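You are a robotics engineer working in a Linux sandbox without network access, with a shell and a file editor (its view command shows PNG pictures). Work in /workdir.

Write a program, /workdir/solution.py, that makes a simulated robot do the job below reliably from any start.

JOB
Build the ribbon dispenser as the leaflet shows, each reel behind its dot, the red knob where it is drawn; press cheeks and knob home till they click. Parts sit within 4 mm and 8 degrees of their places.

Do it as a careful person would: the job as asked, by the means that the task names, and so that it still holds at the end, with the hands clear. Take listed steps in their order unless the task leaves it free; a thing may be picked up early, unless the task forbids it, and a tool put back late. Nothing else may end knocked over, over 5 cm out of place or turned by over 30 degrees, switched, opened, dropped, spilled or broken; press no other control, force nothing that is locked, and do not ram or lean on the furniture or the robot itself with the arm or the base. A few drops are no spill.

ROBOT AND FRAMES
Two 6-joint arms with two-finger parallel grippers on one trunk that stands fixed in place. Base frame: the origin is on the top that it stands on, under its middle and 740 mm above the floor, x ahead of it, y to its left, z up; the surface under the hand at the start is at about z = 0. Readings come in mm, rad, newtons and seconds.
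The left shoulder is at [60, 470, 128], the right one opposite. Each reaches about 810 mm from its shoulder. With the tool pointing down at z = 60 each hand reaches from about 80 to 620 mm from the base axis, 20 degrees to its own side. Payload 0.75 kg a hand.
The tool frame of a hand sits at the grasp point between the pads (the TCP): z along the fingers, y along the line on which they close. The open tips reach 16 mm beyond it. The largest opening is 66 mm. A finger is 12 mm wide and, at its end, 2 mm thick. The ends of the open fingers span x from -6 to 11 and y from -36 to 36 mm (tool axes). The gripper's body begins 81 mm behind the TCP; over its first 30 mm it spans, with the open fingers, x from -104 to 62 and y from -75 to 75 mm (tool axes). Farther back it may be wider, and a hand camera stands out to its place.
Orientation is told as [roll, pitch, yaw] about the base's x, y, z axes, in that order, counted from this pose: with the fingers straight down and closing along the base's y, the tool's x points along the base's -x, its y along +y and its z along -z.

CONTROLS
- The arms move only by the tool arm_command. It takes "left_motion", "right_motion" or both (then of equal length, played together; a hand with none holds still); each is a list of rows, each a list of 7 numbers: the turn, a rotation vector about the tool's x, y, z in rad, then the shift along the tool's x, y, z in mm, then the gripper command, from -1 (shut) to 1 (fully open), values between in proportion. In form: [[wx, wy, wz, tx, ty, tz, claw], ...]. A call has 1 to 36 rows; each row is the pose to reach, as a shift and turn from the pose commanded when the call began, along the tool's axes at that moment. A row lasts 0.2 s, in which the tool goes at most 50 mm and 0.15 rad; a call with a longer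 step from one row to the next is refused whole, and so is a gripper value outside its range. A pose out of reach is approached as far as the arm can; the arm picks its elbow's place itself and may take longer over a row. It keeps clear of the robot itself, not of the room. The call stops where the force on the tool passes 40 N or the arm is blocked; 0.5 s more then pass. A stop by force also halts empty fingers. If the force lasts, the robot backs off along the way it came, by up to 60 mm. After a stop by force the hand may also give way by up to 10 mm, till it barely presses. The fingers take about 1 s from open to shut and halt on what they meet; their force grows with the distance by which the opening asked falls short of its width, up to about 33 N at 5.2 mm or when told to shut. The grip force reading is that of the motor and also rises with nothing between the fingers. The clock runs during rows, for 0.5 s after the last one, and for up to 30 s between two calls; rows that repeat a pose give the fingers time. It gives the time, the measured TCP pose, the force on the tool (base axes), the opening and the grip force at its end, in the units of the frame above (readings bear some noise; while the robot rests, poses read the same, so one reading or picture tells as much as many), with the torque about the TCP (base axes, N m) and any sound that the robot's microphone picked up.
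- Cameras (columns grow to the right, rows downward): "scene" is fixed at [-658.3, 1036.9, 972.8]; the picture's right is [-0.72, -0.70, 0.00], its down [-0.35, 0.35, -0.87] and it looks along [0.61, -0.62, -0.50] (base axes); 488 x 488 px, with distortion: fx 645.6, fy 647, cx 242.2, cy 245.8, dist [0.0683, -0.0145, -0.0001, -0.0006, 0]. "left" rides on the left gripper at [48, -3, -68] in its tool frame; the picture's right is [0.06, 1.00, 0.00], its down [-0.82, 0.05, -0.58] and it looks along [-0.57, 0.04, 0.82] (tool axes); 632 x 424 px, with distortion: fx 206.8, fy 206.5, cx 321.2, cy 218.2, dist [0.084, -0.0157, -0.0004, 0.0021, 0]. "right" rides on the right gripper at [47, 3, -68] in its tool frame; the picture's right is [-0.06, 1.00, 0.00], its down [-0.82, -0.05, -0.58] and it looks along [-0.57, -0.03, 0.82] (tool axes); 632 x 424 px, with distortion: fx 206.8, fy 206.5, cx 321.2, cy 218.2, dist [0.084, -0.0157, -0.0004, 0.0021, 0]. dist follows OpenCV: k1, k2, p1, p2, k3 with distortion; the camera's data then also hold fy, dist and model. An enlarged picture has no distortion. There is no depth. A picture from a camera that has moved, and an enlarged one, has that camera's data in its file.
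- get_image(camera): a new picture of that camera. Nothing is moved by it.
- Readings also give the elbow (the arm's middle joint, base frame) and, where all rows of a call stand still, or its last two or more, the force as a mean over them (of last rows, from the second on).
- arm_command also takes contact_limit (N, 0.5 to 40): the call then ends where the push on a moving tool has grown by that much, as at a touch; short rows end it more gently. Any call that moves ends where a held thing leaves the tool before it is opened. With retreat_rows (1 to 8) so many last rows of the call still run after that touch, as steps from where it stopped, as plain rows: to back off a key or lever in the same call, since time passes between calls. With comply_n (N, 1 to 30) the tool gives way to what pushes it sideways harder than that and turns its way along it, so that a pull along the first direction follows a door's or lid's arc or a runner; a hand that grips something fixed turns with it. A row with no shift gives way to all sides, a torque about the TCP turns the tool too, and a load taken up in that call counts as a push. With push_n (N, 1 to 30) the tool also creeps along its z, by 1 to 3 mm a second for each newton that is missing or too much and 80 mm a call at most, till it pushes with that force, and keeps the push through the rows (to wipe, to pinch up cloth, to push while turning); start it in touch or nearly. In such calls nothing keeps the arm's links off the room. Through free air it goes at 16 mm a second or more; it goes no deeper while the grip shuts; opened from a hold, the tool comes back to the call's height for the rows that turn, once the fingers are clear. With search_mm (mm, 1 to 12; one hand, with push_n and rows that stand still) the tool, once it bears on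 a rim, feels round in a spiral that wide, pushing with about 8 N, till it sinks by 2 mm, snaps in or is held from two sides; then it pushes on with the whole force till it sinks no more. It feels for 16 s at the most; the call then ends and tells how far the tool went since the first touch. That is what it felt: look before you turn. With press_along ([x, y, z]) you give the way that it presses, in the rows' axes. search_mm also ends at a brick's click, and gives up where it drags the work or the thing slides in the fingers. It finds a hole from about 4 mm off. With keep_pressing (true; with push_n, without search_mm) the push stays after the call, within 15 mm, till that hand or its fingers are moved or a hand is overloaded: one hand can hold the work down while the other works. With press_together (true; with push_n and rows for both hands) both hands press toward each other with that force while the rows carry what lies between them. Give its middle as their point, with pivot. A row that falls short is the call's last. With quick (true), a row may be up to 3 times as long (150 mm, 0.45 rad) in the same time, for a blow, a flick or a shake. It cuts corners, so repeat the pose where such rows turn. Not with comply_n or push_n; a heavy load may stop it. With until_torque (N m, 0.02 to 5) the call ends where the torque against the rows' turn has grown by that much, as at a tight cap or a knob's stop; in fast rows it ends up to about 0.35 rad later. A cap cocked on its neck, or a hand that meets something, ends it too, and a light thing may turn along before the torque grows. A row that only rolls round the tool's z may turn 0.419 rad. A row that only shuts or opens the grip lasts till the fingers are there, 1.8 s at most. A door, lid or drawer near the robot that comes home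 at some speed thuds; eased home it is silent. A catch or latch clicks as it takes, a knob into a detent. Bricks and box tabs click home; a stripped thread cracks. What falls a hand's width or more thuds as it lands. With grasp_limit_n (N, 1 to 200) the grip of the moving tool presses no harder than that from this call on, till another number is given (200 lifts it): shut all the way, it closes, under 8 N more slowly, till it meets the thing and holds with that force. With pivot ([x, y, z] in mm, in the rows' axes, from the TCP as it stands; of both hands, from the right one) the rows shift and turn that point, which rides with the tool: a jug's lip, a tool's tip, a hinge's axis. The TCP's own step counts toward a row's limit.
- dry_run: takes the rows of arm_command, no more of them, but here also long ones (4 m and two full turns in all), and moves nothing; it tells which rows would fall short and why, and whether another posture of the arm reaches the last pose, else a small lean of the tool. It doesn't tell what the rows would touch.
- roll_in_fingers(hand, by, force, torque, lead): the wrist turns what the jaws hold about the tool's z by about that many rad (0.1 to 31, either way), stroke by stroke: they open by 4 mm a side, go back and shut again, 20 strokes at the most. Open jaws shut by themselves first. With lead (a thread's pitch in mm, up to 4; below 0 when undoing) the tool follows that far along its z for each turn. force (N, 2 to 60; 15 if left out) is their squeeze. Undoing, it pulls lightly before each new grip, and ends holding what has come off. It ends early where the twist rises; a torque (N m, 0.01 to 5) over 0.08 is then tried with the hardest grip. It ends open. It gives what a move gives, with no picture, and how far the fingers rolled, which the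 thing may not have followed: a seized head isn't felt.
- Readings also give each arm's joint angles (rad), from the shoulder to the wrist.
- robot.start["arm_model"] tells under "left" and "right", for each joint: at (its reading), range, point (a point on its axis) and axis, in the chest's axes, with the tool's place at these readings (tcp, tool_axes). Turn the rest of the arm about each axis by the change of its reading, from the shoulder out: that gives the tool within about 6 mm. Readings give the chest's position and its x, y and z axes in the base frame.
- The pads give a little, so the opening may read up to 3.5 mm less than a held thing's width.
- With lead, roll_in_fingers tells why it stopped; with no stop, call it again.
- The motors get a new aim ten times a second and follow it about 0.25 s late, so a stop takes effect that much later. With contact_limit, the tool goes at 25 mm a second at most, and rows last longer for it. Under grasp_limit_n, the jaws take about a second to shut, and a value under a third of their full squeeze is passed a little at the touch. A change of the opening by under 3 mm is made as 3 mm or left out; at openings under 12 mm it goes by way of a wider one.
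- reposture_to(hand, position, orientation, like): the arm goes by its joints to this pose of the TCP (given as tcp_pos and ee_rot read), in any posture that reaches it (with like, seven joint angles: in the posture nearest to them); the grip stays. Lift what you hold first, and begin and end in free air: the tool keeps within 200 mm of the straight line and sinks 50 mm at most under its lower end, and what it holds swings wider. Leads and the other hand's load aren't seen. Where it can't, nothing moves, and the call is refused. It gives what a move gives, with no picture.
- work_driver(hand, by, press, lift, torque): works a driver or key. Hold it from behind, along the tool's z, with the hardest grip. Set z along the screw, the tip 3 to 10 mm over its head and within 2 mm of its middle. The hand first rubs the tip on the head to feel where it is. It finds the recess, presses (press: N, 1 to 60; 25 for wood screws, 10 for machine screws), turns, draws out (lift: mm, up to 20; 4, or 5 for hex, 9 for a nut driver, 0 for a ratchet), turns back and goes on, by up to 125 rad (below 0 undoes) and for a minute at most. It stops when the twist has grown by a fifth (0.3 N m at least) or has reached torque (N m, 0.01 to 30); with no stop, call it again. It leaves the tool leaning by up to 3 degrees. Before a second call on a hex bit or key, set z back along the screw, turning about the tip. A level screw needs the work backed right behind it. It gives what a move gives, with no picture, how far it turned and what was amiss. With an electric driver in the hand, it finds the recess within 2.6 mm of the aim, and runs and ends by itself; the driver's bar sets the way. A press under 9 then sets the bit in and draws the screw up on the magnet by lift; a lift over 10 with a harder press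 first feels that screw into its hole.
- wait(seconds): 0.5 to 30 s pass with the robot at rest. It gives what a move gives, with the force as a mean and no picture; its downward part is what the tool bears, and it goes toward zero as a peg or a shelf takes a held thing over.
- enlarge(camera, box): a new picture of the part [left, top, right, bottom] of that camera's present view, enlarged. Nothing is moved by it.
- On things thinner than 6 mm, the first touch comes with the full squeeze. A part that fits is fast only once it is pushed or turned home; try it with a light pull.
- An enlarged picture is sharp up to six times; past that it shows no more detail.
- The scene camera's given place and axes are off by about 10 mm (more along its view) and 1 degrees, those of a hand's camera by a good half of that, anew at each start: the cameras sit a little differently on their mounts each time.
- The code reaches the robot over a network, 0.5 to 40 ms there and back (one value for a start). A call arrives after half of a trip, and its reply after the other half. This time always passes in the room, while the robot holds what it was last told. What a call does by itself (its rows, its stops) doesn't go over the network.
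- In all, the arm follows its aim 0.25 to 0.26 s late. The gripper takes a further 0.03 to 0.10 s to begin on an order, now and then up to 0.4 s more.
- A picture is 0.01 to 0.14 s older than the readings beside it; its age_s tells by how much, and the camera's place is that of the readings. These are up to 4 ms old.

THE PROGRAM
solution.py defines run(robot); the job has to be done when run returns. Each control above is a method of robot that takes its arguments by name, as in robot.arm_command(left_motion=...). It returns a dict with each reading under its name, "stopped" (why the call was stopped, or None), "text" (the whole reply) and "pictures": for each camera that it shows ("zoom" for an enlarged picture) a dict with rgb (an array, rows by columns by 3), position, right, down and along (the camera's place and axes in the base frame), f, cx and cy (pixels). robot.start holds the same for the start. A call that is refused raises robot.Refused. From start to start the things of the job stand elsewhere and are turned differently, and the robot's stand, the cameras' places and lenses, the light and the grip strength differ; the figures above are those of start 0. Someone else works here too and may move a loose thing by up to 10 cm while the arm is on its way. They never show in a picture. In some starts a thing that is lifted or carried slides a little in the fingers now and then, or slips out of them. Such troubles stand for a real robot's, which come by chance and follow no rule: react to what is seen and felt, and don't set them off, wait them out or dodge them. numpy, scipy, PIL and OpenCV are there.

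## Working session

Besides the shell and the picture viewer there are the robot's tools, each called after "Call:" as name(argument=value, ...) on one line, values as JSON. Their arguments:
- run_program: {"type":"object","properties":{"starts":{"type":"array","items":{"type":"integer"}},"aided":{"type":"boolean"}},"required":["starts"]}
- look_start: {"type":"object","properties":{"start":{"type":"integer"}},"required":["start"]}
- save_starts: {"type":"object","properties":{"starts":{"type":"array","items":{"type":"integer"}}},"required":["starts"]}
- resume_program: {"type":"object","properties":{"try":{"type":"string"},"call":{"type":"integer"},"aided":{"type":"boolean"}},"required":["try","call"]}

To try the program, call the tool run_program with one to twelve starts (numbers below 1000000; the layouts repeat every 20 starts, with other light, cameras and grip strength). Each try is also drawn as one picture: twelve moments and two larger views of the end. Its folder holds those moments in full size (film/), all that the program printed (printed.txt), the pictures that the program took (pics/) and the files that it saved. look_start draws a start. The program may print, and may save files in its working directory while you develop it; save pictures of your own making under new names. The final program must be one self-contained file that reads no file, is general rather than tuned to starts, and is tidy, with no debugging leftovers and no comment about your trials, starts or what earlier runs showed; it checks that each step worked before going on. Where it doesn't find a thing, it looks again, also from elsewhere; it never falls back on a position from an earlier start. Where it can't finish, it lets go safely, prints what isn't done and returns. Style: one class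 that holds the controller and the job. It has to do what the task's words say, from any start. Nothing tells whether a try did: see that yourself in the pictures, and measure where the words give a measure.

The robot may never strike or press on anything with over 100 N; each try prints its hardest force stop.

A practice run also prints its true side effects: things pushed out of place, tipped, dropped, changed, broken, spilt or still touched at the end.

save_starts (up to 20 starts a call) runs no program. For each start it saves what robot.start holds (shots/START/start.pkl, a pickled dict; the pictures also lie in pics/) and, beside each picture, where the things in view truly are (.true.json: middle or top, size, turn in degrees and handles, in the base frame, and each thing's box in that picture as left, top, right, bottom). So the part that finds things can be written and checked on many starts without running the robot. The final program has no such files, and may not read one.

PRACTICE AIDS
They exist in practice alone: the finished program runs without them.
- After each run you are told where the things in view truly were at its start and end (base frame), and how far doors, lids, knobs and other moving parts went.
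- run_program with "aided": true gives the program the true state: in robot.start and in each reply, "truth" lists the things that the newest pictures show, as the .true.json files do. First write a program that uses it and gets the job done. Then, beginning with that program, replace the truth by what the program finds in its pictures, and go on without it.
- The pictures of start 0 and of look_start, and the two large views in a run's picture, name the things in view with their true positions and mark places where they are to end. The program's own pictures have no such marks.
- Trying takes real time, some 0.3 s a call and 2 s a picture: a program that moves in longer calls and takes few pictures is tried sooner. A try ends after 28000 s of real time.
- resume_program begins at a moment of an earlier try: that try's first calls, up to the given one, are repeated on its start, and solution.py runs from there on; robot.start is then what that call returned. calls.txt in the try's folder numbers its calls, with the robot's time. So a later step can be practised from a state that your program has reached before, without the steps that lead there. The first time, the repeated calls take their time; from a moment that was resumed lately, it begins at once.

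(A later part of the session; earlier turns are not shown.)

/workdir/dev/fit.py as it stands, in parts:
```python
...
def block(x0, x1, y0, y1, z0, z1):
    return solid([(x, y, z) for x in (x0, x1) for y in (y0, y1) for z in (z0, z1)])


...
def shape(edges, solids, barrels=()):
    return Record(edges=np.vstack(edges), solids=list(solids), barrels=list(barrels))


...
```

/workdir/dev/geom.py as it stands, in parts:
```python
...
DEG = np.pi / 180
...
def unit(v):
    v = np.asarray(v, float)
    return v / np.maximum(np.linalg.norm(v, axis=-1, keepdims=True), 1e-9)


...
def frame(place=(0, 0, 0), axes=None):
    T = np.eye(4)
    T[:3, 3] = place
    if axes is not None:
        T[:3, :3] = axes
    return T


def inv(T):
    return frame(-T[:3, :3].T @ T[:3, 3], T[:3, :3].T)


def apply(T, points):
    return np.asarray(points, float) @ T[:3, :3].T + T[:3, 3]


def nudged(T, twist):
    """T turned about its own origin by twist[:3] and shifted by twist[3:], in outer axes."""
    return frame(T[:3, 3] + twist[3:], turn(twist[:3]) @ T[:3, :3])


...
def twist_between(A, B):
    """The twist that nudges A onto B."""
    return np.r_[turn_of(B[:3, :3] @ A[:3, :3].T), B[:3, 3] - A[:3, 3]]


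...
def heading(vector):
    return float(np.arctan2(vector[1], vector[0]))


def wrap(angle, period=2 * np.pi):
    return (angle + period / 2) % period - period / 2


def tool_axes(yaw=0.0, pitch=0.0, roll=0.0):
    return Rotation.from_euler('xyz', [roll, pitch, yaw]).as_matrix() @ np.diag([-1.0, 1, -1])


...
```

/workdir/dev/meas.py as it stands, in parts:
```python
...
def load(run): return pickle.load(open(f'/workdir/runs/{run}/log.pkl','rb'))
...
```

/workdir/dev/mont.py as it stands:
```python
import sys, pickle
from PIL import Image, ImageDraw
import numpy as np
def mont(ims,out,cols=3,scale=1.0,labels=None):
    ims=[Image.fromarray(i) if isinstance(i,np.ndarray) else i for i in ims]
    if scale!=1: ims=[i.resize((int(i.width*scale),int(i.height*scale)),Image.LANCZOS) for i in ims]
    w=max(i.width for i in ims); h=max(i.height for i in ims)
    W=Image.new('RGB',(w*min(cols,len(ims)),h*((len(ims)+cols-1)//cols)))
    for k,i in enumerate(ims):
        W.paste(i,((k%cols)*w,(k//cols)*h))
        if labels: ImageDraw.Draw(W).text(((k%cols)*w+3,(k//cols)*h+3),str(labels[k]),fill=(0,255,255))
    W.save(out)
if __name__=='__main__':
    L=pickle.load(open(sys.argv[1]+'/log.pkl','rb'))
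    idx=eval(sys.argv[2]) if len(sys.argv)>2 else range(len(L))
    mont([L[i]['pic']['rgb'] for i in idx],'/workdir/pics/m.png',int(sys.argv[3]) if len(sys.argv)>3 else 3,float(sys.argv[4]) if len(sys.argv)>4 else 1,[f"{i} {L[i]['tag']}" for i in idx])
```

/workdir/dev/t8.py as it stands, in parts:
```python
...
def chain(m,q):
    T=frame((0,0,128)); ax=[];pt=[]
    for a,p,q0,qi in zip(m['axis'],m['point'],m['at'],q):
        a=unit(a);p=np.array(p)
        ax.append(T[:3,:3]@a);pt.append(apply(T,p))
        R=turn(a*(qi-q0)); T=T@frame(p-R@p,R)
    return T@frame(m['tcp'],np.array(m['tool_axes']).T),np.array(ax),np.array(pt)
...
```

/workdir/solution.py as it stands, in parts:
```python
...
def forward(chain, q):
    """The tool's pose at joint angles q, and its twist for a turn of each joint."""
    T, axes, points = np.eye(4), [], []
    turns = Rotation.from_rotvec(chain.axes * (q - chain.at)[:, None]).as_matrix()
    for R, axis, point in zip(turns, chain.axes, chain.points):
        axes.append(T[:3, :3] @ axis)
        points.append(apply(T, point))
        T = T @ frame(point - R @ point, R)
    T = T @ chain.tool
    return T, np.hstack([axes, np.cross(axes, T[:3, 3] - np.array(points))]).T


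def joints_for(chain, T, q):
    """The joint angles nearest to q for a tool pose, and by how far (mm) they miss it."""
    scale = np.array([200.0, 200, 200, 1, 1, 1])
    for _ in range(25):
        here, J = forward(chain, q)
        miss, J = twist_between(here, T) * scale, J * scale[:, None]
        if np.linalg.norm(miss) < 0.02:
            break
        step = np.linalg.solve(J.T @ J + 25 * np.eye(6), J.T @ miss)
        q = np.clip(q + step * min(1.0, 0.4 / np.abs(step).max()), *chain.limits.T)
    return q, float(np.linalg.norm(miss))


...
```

```bash
cd /workdir; df -h /workdir | tail -1; du -sh runs; ls runs/006_start0/pics | head -5; cat runs/006_start0/pics/$(ls runs/006_start0/pics | grep json | sed -n 3p); echo; head -8 runs/006_start0/calls.txt | cut -c1-300; python3 - <<'E'
import pickle,numpy as np
L=pickle.load(open('runs/006_start0/log.pkl','rb'))
print({k:v for k,v in L[3]['pic'].items() if k!='rgb'})
print([ (i,l['tag']) for i,l in enumerate(L) if not l['tag'].startswith(('fk','bl'))])
E
```

```text
/dev/vda        252G  1.8G   80G   3% /
360M	runs
000_left.json
000_left.png
000_right.json
000_right.png
000_scene.json
{"position": [-658.3, 1036.9, 972.8], "right": [-0.716, -0.6981, 0.0], "down": [-0.3456, 0.3545, -0.8689], "along": [0.6065, -0.6221, -0.4951], "f": 645.6, "cx": 242.2, "cy": 245.8, "fy": 647.0, "dist": [0.0683, -0.0145, -0.0001, -0.0006, 0], "model": "radial", "age_s": 0.062}
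1 3.0 s arm_command
2 5.1 s arm_command
3 5.2 s enlarge
4 7.3 s arm_command
5 7.4 s enlarge
6 9.5 s arm_command
7 9.6 s dry_run
8 12.9 s arm_command
{'position': array([198.4, -13.1, 209.8]), 'right': array([-0.5454,  0.8377,  0.0278]), 'down': array([0.751 , 0.4736, 0.4602]), 'along': array([ 0.3724,  0.2719, -0.8874]), 'f': 323.8, 'cx': 397.1, 'cy': 305.4, 'age_s': 0.046}
[(0, 'fing:left:z'), (1, 'fing:left:z'), (28, 'fing:right:z'), (29, 'fing:right:z'), (56, 'reel:right'), (57, 'reel:right:z'), (58, 'reel:right'), (59, 'reel:right:z'), (60, 'reel:right'), (61, 'reel:right:z'), (62, 'reel:right'), (63, 'reel:right:z'), (64, 'cheek:left'), (65, 'cheek:left:z'), (66, 'cheek:left'), (67, 'cheek:left:z'), (68, 'cheek:left'), (69, 'cheek:left:z'), (70, 'knob:left'), (71, 'knob:left:z'), (72, 'knob:left'), (73, 'knob:left:z'), (74, 'rod:left'), (75, 'rod:left:z'), (76, 'rod:left'), (77, 'rod:left:z'), (78, 'rod:left'), (79, 'rod:left:z')]
```

```bash
cd /workdir; python3 dev/mont.py runs/006_start0 '[56,57,59,64,65,67,70,71,75]' 3
```

```text
(no output)
```

View /workdir/pics/m.png

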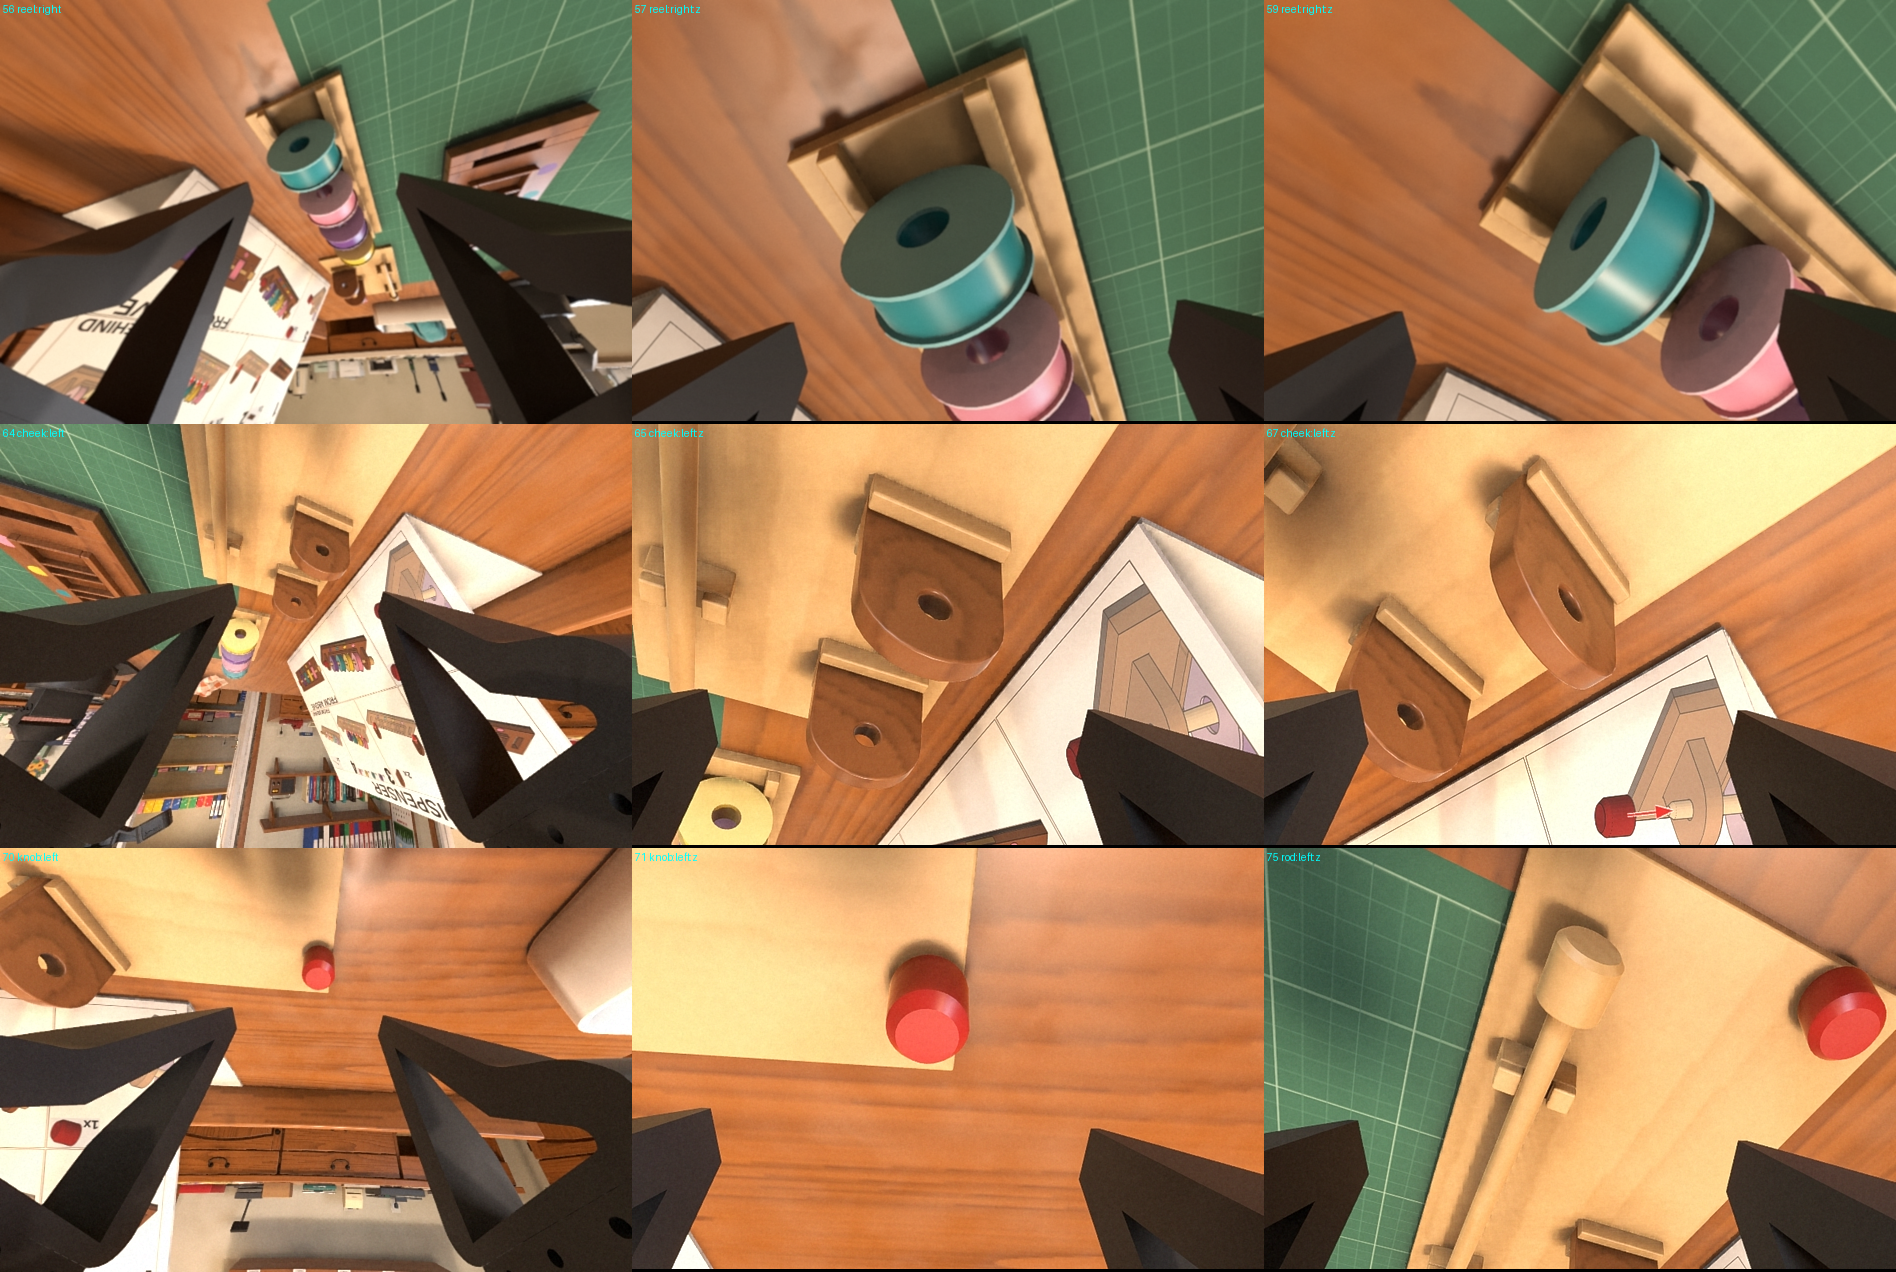

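```bash
cd /workdir; cat > dev/kin.py <<'E'
from geom import *
#<<
# ---------------------------------------------------------------- arm kinematics

JOINTS = [0, 1, 3, 4, 5, 6]
ERROR_SD = np.r_[np.array([1, 1, 1, 3, 3, 3]) * DEG, [0.3 * DEG] * 3, [1.5] * 3, [0.5 * DEG] * 3, [1.0] * 3]


def arm_chain(model, chest):
    u, _, v = np.linalg.svd(np.array(model['tool_axes']).T)
    limits = np.array(model['range'])[JOINTS] + [0.08, -0.08]
    limits[2, 0], limits[4, 1] = 0.45, 1.85
    return Record(axes=unit(np.array(model['axis'])[JOINTS]) @ chest[:3, :3].T, limits=limits,
                  points=apply(chest, np.array(model['point'])[JOINTS]),
                  at=np.array(model['at'])[JOINTS], tool=chest @ frame(model['tcp'], u @ v))


def corrected(chain, errors):
    """The chain with its joint offsets, the twist of its foot and the twist of its tool applied."""
    foot, tool = nudged(np.eye(4), errors[6:12]), nudged(np.eye(4), errors[12:])
    return Record(axes=chain.axes @ foot[:3, :3].T, points=apply(foot, chain.points), limits=chain.limits,
                  at=chain.at - errors[:6], tool=foot @ chain.tool @ tool)


def forward(chain, q):
    """The tool's pose at joint angles q, and its twist for a turn of each joint."""
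    T, axes, points = np.eye(4), [], []
    turns = Rotation.from_rotvec(chain.axes * (q - chain.at)[:, None]).as_matrix()
    for R, axis, point in zip(turns, chain.axes, chain.points):
        axes.append(T[:3, :3] @ axis)
        points.append(apply(T, point))
        T = T @ frame(point - R @ point, R)
    T = T @ chain.tool
    return T, np.hstack([axes, np.cross(axes, T[:3, 3] - np.array(points))]).T


def joints_for(chain, T, q, bounded=True):
    """The joint angles nearest to q for a tool pose, and by how far (mm) they miss it."""
    scale = np.array([200.0, 200, 200, 1, 1, 1])
    for _ in range(20):
        here, J = forward(chain, q)
        miss, J = twist_between(here, T) * scale, J * scale[:, None]
        step = np.linalg.solve(J.T @ J + 25 * np.eye(6), J.T @ miss)
        step *= min(1.0, 0.5 / max(np.abs(step).max(), 1e-9))
        before, q = q, np.clip(q + step, *chain.limits.T) if bounded else q + step
        if np.abs(q - before).max() < 5e-5:
            break
    return q, float(np.linalg.norm(miss))


def posture_for(chain, T):
    """The elbow-up joint angles for a tool pose, and by how far (mm) they miss it."""
    outward = T[:3, 3] - 200 * T[:3, 2] - chain.points[0]
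    swing = wrap(heading(outward) - heading(chain.points[4] - chain.points[0])) * chain.axes[0, 2]
    q = np.array([chain.at[0] + swing, 0.3, 1.5, 0.0, 1.2, 0.0])
    here = forward(chain, q)[0]
    local = inv(here) @ T
    q[5] = -np.arctan2(local[1, 0] - local[0, 1], local[0, 0] + local[1, 1])
    q[5] *= -np.sign(chain.axes[5] @ chain.tool[:3, 2])
    return joints_for(chain, T, q)


def carried(lever):
    """The matrix that takes a twist about one point to the same twist about a point at lever from it."""
    return np.block([[np.eye(3), np.zeros((3, 3))], [np.cross(np.eye(3), lever).T, np.eye(3)]])


def calibrate(arms, sightings, rests):
    """Fits the arms' errors, and the places where the base rested flat, to all sightings of it."""
    used = sorted({s.rest for s in sightings})
    n = 18 * len(arms)
    for _ in range(4):
        H = np.diag(np.r_[np.tile(ERROR_SD ** -2, len(arms)), np.full(3 * len(used), 1e-9)])
        g = -np.r_[np.concatenate([arm.errors / ERROR_SD ** 2 for arm in arms]), np.zeros(3 * len(used))]
        for s in sightings:
            hand, joints = forward(s.arm.true, s.q)
            seen = hand @ s.relative
            i, k = 18 * [arm is s.arm for arm in arms].index(True), n + 3 * used.index(s.rest)
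            moves = np.hstack([joints, carried(hand[:3, 3]), np.kron(np.eye(2), hand[:3, :3])])
            J = np.zeros((6, len(g)))
            J[:, i:i + 18] = carried(seen[:3, 3] - hand[:3, 3]) @ moves
            J[2:5, k:k + 3] = -np.eye(3)
            miss = twist_between(seen, rests[s.rest])
            s.misfit = miss @ s.weight @ miss
            weight = s.weight / (1 + s.misfit / 60) if s.tried else s.weight
            s.tried = True
            H += J.T @ weight @ J
            g += J.T @ weight @ miss
        step = np.linalg.solve(H, g)
        for i, arm in enumerate(arms):
            arm.errors = arm.errors + step[18 * i:18 * i + 18]
            arm.true = corrected(arm.chain, arm.errors)
        for k, rest in enumerate(used):
            rests[rest] = nudged(rests[rest], np.r_[0, 0, step[n + 3 * k:n + 3 * k + 3], 0])
E
cat > dev/t12.py <<'E'
import sys; sys.path.insert(0,'/workdir/dev')
from kin import *; import pickle,time
np.set_printoptions(precision=2,suppress=True,linewidth=200)
st=pickle.load(open('shots/0/start.pkl','rb')); chest=frame(st['chest position'],np.array(st['chest axes']).T)
for h,sg in(('left',1),('right',-1)):
    ch=arm_chain(st['arm_model'][h],chest); t=time.time()
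    for P,y,p in(([238,-30,70],0,0),([238,-82,70],0,0),([238,-82,70],0,-20),([463,-5,60],0,-25),([453,-63,60],0,-45),([238,330,50],-90,-20),([238,100,50],-90,-20),([238,100,50],90,0),([238,100,50],170,0),([238,100,50],-150,0),([238,100,50],90,45),([238,130,50],-90,-45),([200,400,200],0,0),([300,200,300],0,0)):
        T=frame(np.array(P)*[1,sg,1],tool_axes(y*sg*DEG,p*DEG)); print(h,P,y,p,*posture_for(ch,T))
    print(time.time()-t)
E
python3 dev/t12.py
```

```text
left [238, -30, 70] 0 0 [1.23 0.68 1.07 0.   1.39 1.23] 2.6107566653483335e-05
left [238, -82, 70] 0 0 [1.26 0.97 0.54 0.   1.64 1.26] 0.0011714143529756903
left [238, -82, 70] 0 -20 [ 1.37  0.84  0.81 -0.35  1.43  1.41] 0.0005740412829609985
left [463, -5, 60] 0 -25 [ 0.98  0.91  0.74 -0.38  1.26  1.05] 0.0017398647836911094
left [453, -63, 60] 0 -45 [ 1.13  1.06  0.59 -0.75  1.21  1.3 ] 5.1242207865986144e-05
left [238, 330, 50] -90 -20 [ 0.38 -0.32  2.59  0.46  0.79 -1.51] 0.003816318402823271
left [238, 100, 50] -90 -20 [ 1.04  0.16  2.04  0.29  0.66 -0.74] 4.343913604725109e-05
left [238, 100, 50] 90 0 [1.12 0.31 1.77 0.   1.06 2.69] 0.0003481877083278232
left [238, 100, 50] 170 0 [ 1.12  0.31  1.77 -0.    1.06 -2.19] 0.00034843328735258003
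left [238, 100, 50] -150 0 [ 1.12  0.31  1.77 -0.    1.06 -1.5 ] 0.0003482279180675189
left [238, 100, 50] 90 45 [0.91 0.12 2.31 1.49 0.45 1.16] 0.001504559878501827
left [238, 130, 50] -90 -45 [ 0.84  0.06  2.4   1.49  0.49 -2.04] 0.0014947824282375245
left [200, 400, 200] 0 0 [ 0.46 -0.68  2.25  0.    1.58  0.46] 2.7539160618558877e-05
left [300, 200, 300] 0 0 [0.84 0.04 1.28 0.   1.82 0.84] 4.365349090487653e-05
0.021628856658935547
right [238, -30, 70] 0 0 [1.23 0.68 1.07 0.   1.39 1.23] 2.602979410858151e-05
right [238, -82, 70] 0 0 [1.26 0.97 0.54 0.   1.64 1.26] 0.0011595339423638594
right [238, -82, 70] 0 -20 [ 1.37  0.84  0.81 -0.35  1.43  1.41] 0.0005757216358816615
right [463, -5, 60] 0 -25 [ 0.98  0.91  0.75 -0.38  1.26  1.06] 0.0017015764920716083
right [453, -63, 60] 0 -45 [ 1.13  1.06  0.59 -0.75  1.21  1.3 ] 4.98493251206827e-05
right [238, 330, 50] -90 -20 [ 0.38 -0.32  2.59  0.46  0.79 -1.5 ] 0.0038740048616088462
right [238, 100, 50] -90 -20 [ 1.04  0.16  2.04  0.29  0.66 -0.74] 4.3250098430578407e-05
right [238, 100, 50] 90 0 [1.12 0.31 1.77 0.   1.06 2.69] 0.0003465807201641204
right [238, 100, 50] 170 0 [ 1.12  0.31  1.77 -0.    1.06 -2.19] 0.0003461810182688035
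right [238, 100, 50] -150 0 [ 1.12  0.31  1.77 -0.    1.06 -1.5 ] 0.0003460054671532032
right [238, 100, 50] 90 45 [0.91 0.12 2.31 1.49 0.45 1.16] 0.001542535935866532
right [238, 130, 50] -90 -45 [ 0.84  0.06  2.4   1.49  0.49 -2.04] 0.0015435479961803517
right [200, 400, 200] 0 0 [ 0.46 -0.68  2.25  0.    1.58  0.46] 2.7864123794692843e-05
right [300, 200, 300] 0 0 [0.84 0.04 1.28 0.   1.82 0.84] 4.352797858712619e-05
0.01792287826538086
```

```bash
cd /workdir; cat > dev/t13.py <<'E'
import sys; sys.path.insert(0,'/workdir/dev')
from shapes import *; import pickle, json
np.set_printoptions(precision=0,suppress=True,linewidth=200)
from mont import mont
ims=[];lab=[]
for s in range(20):
    st=pickle.load(open(f'shots/{s}/start.pkl','rb'))
    for c in('left','right'):
        for t in json.load(open(f'shots/{s}/pics/000_{c}.true.json'))['things']:
            if t['name'] in('dispenser base','reel rack'):
                b=np.clip(np.array(t['box'])+[-8,-8,8,8],0,[632,424,632,424]).astype(int); a=(b[2]-b[0])*(b[3]-b[1])
                if a>5000:
                    im=st['pictures'][c]['rgb'][b[1]:b[3],b[0]:b[2]]; k=min(235/im.shape[1],150/im.shape[0]); ims.append(cv2.resize(im,None,fx=k,fy=k,interpolation=cv2.INTER_CUBIC)); lab.append(f'{s}{c[0]}')
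mont(ims,'pics/m.png',8,1,lab)
E
python3 dev/t13.py
```

```text
Traceback (most recent call last):
  File "/workdir/dev/t13.py", line 11, in <module>
    b=np.clip(np.array(t['box'])+[-8,-8,8,8],0,[632,424,632,424]).astype(int); a=(b[2]-b[0])*(b[3]-b[1])
                       ~^^^^^^^
KeyError: 'box'
```

View /workdir/pics/m.png

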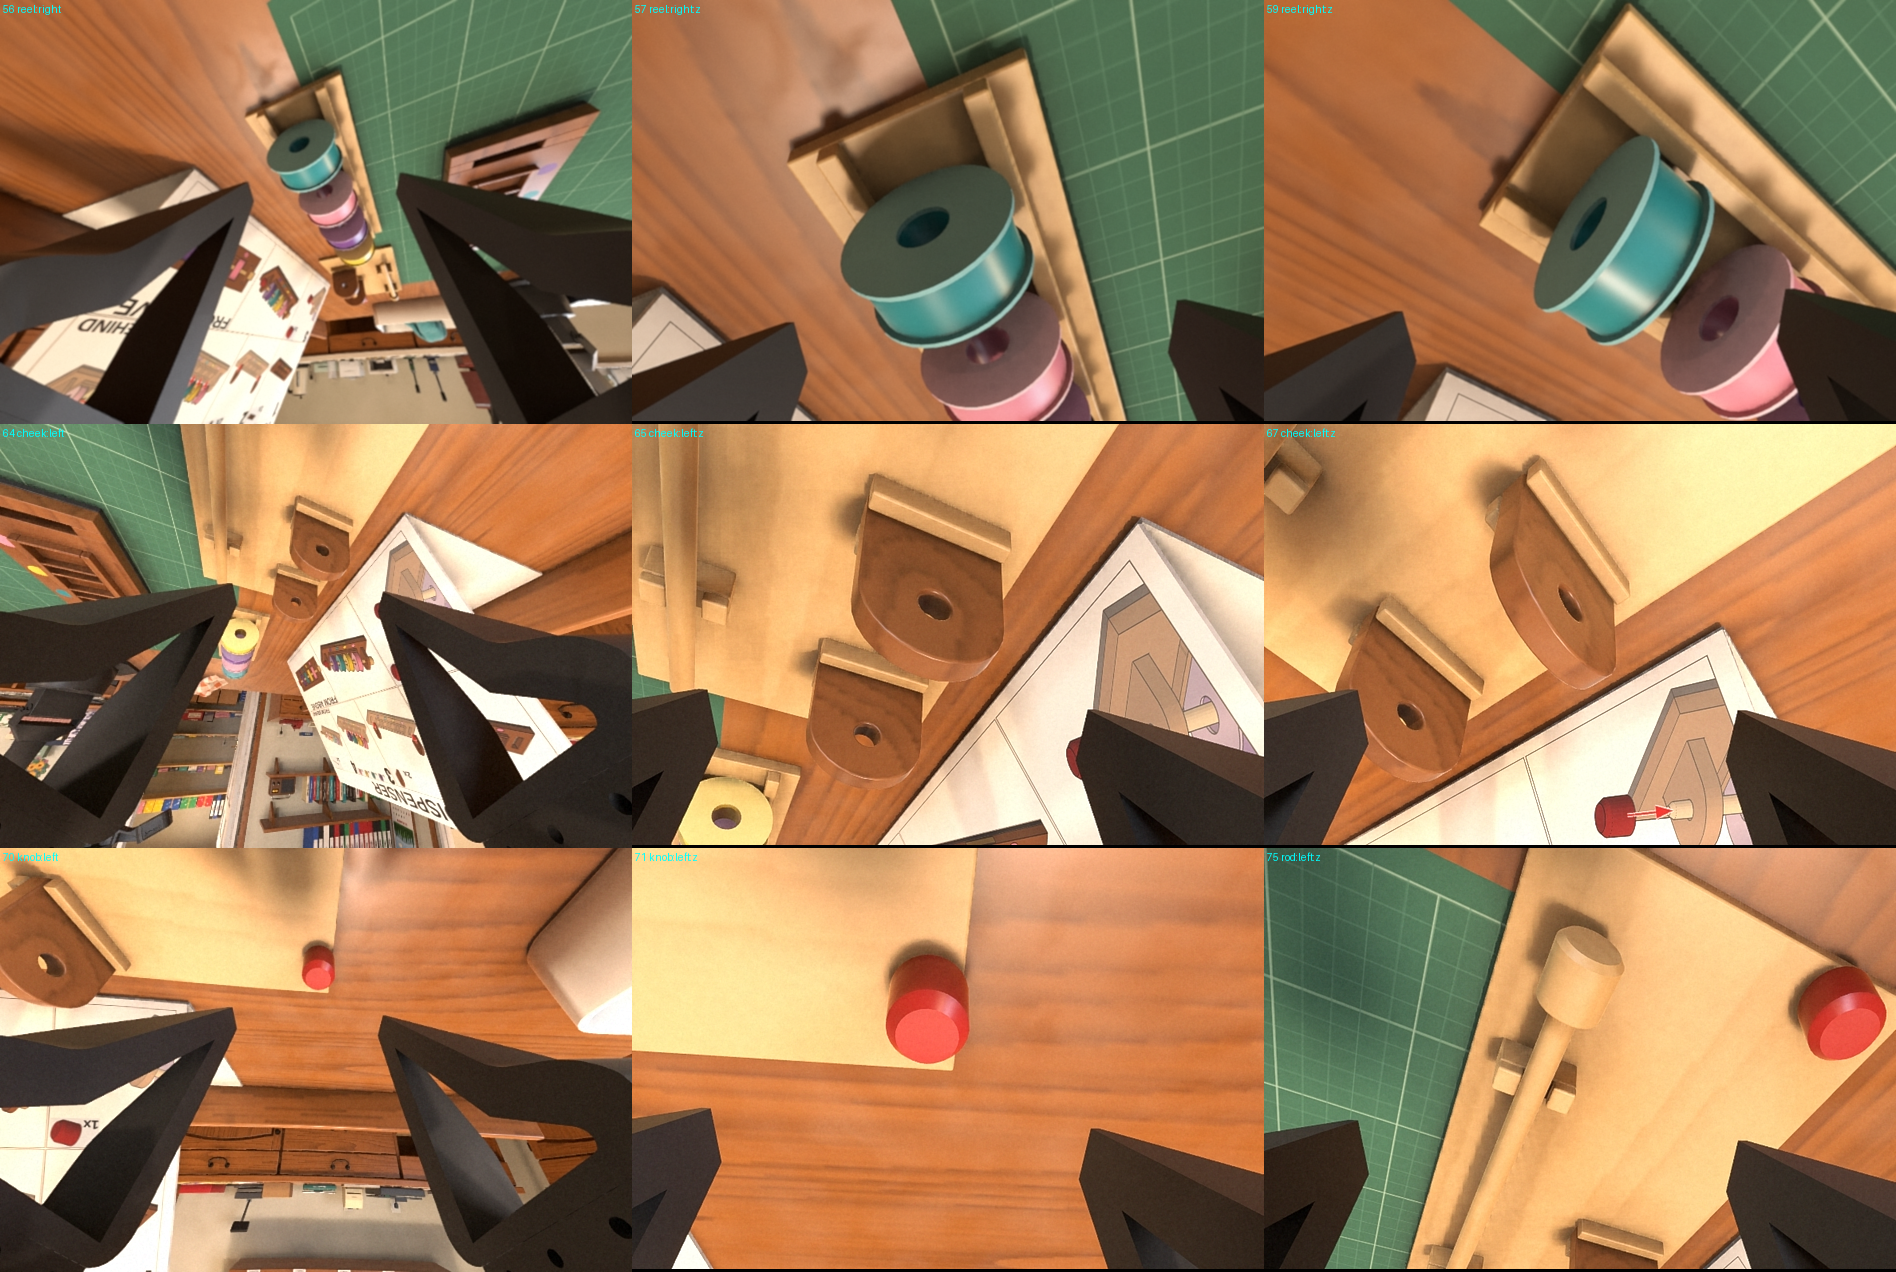

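```bash
cd /workdir; sed -i "s/in('dispenser base','reel rack'):/in('dispenser base','reel rack') and 'box' in t:/" dev/t13.py; python3 dev/t13.py && echo ok
```

```text
ok
```

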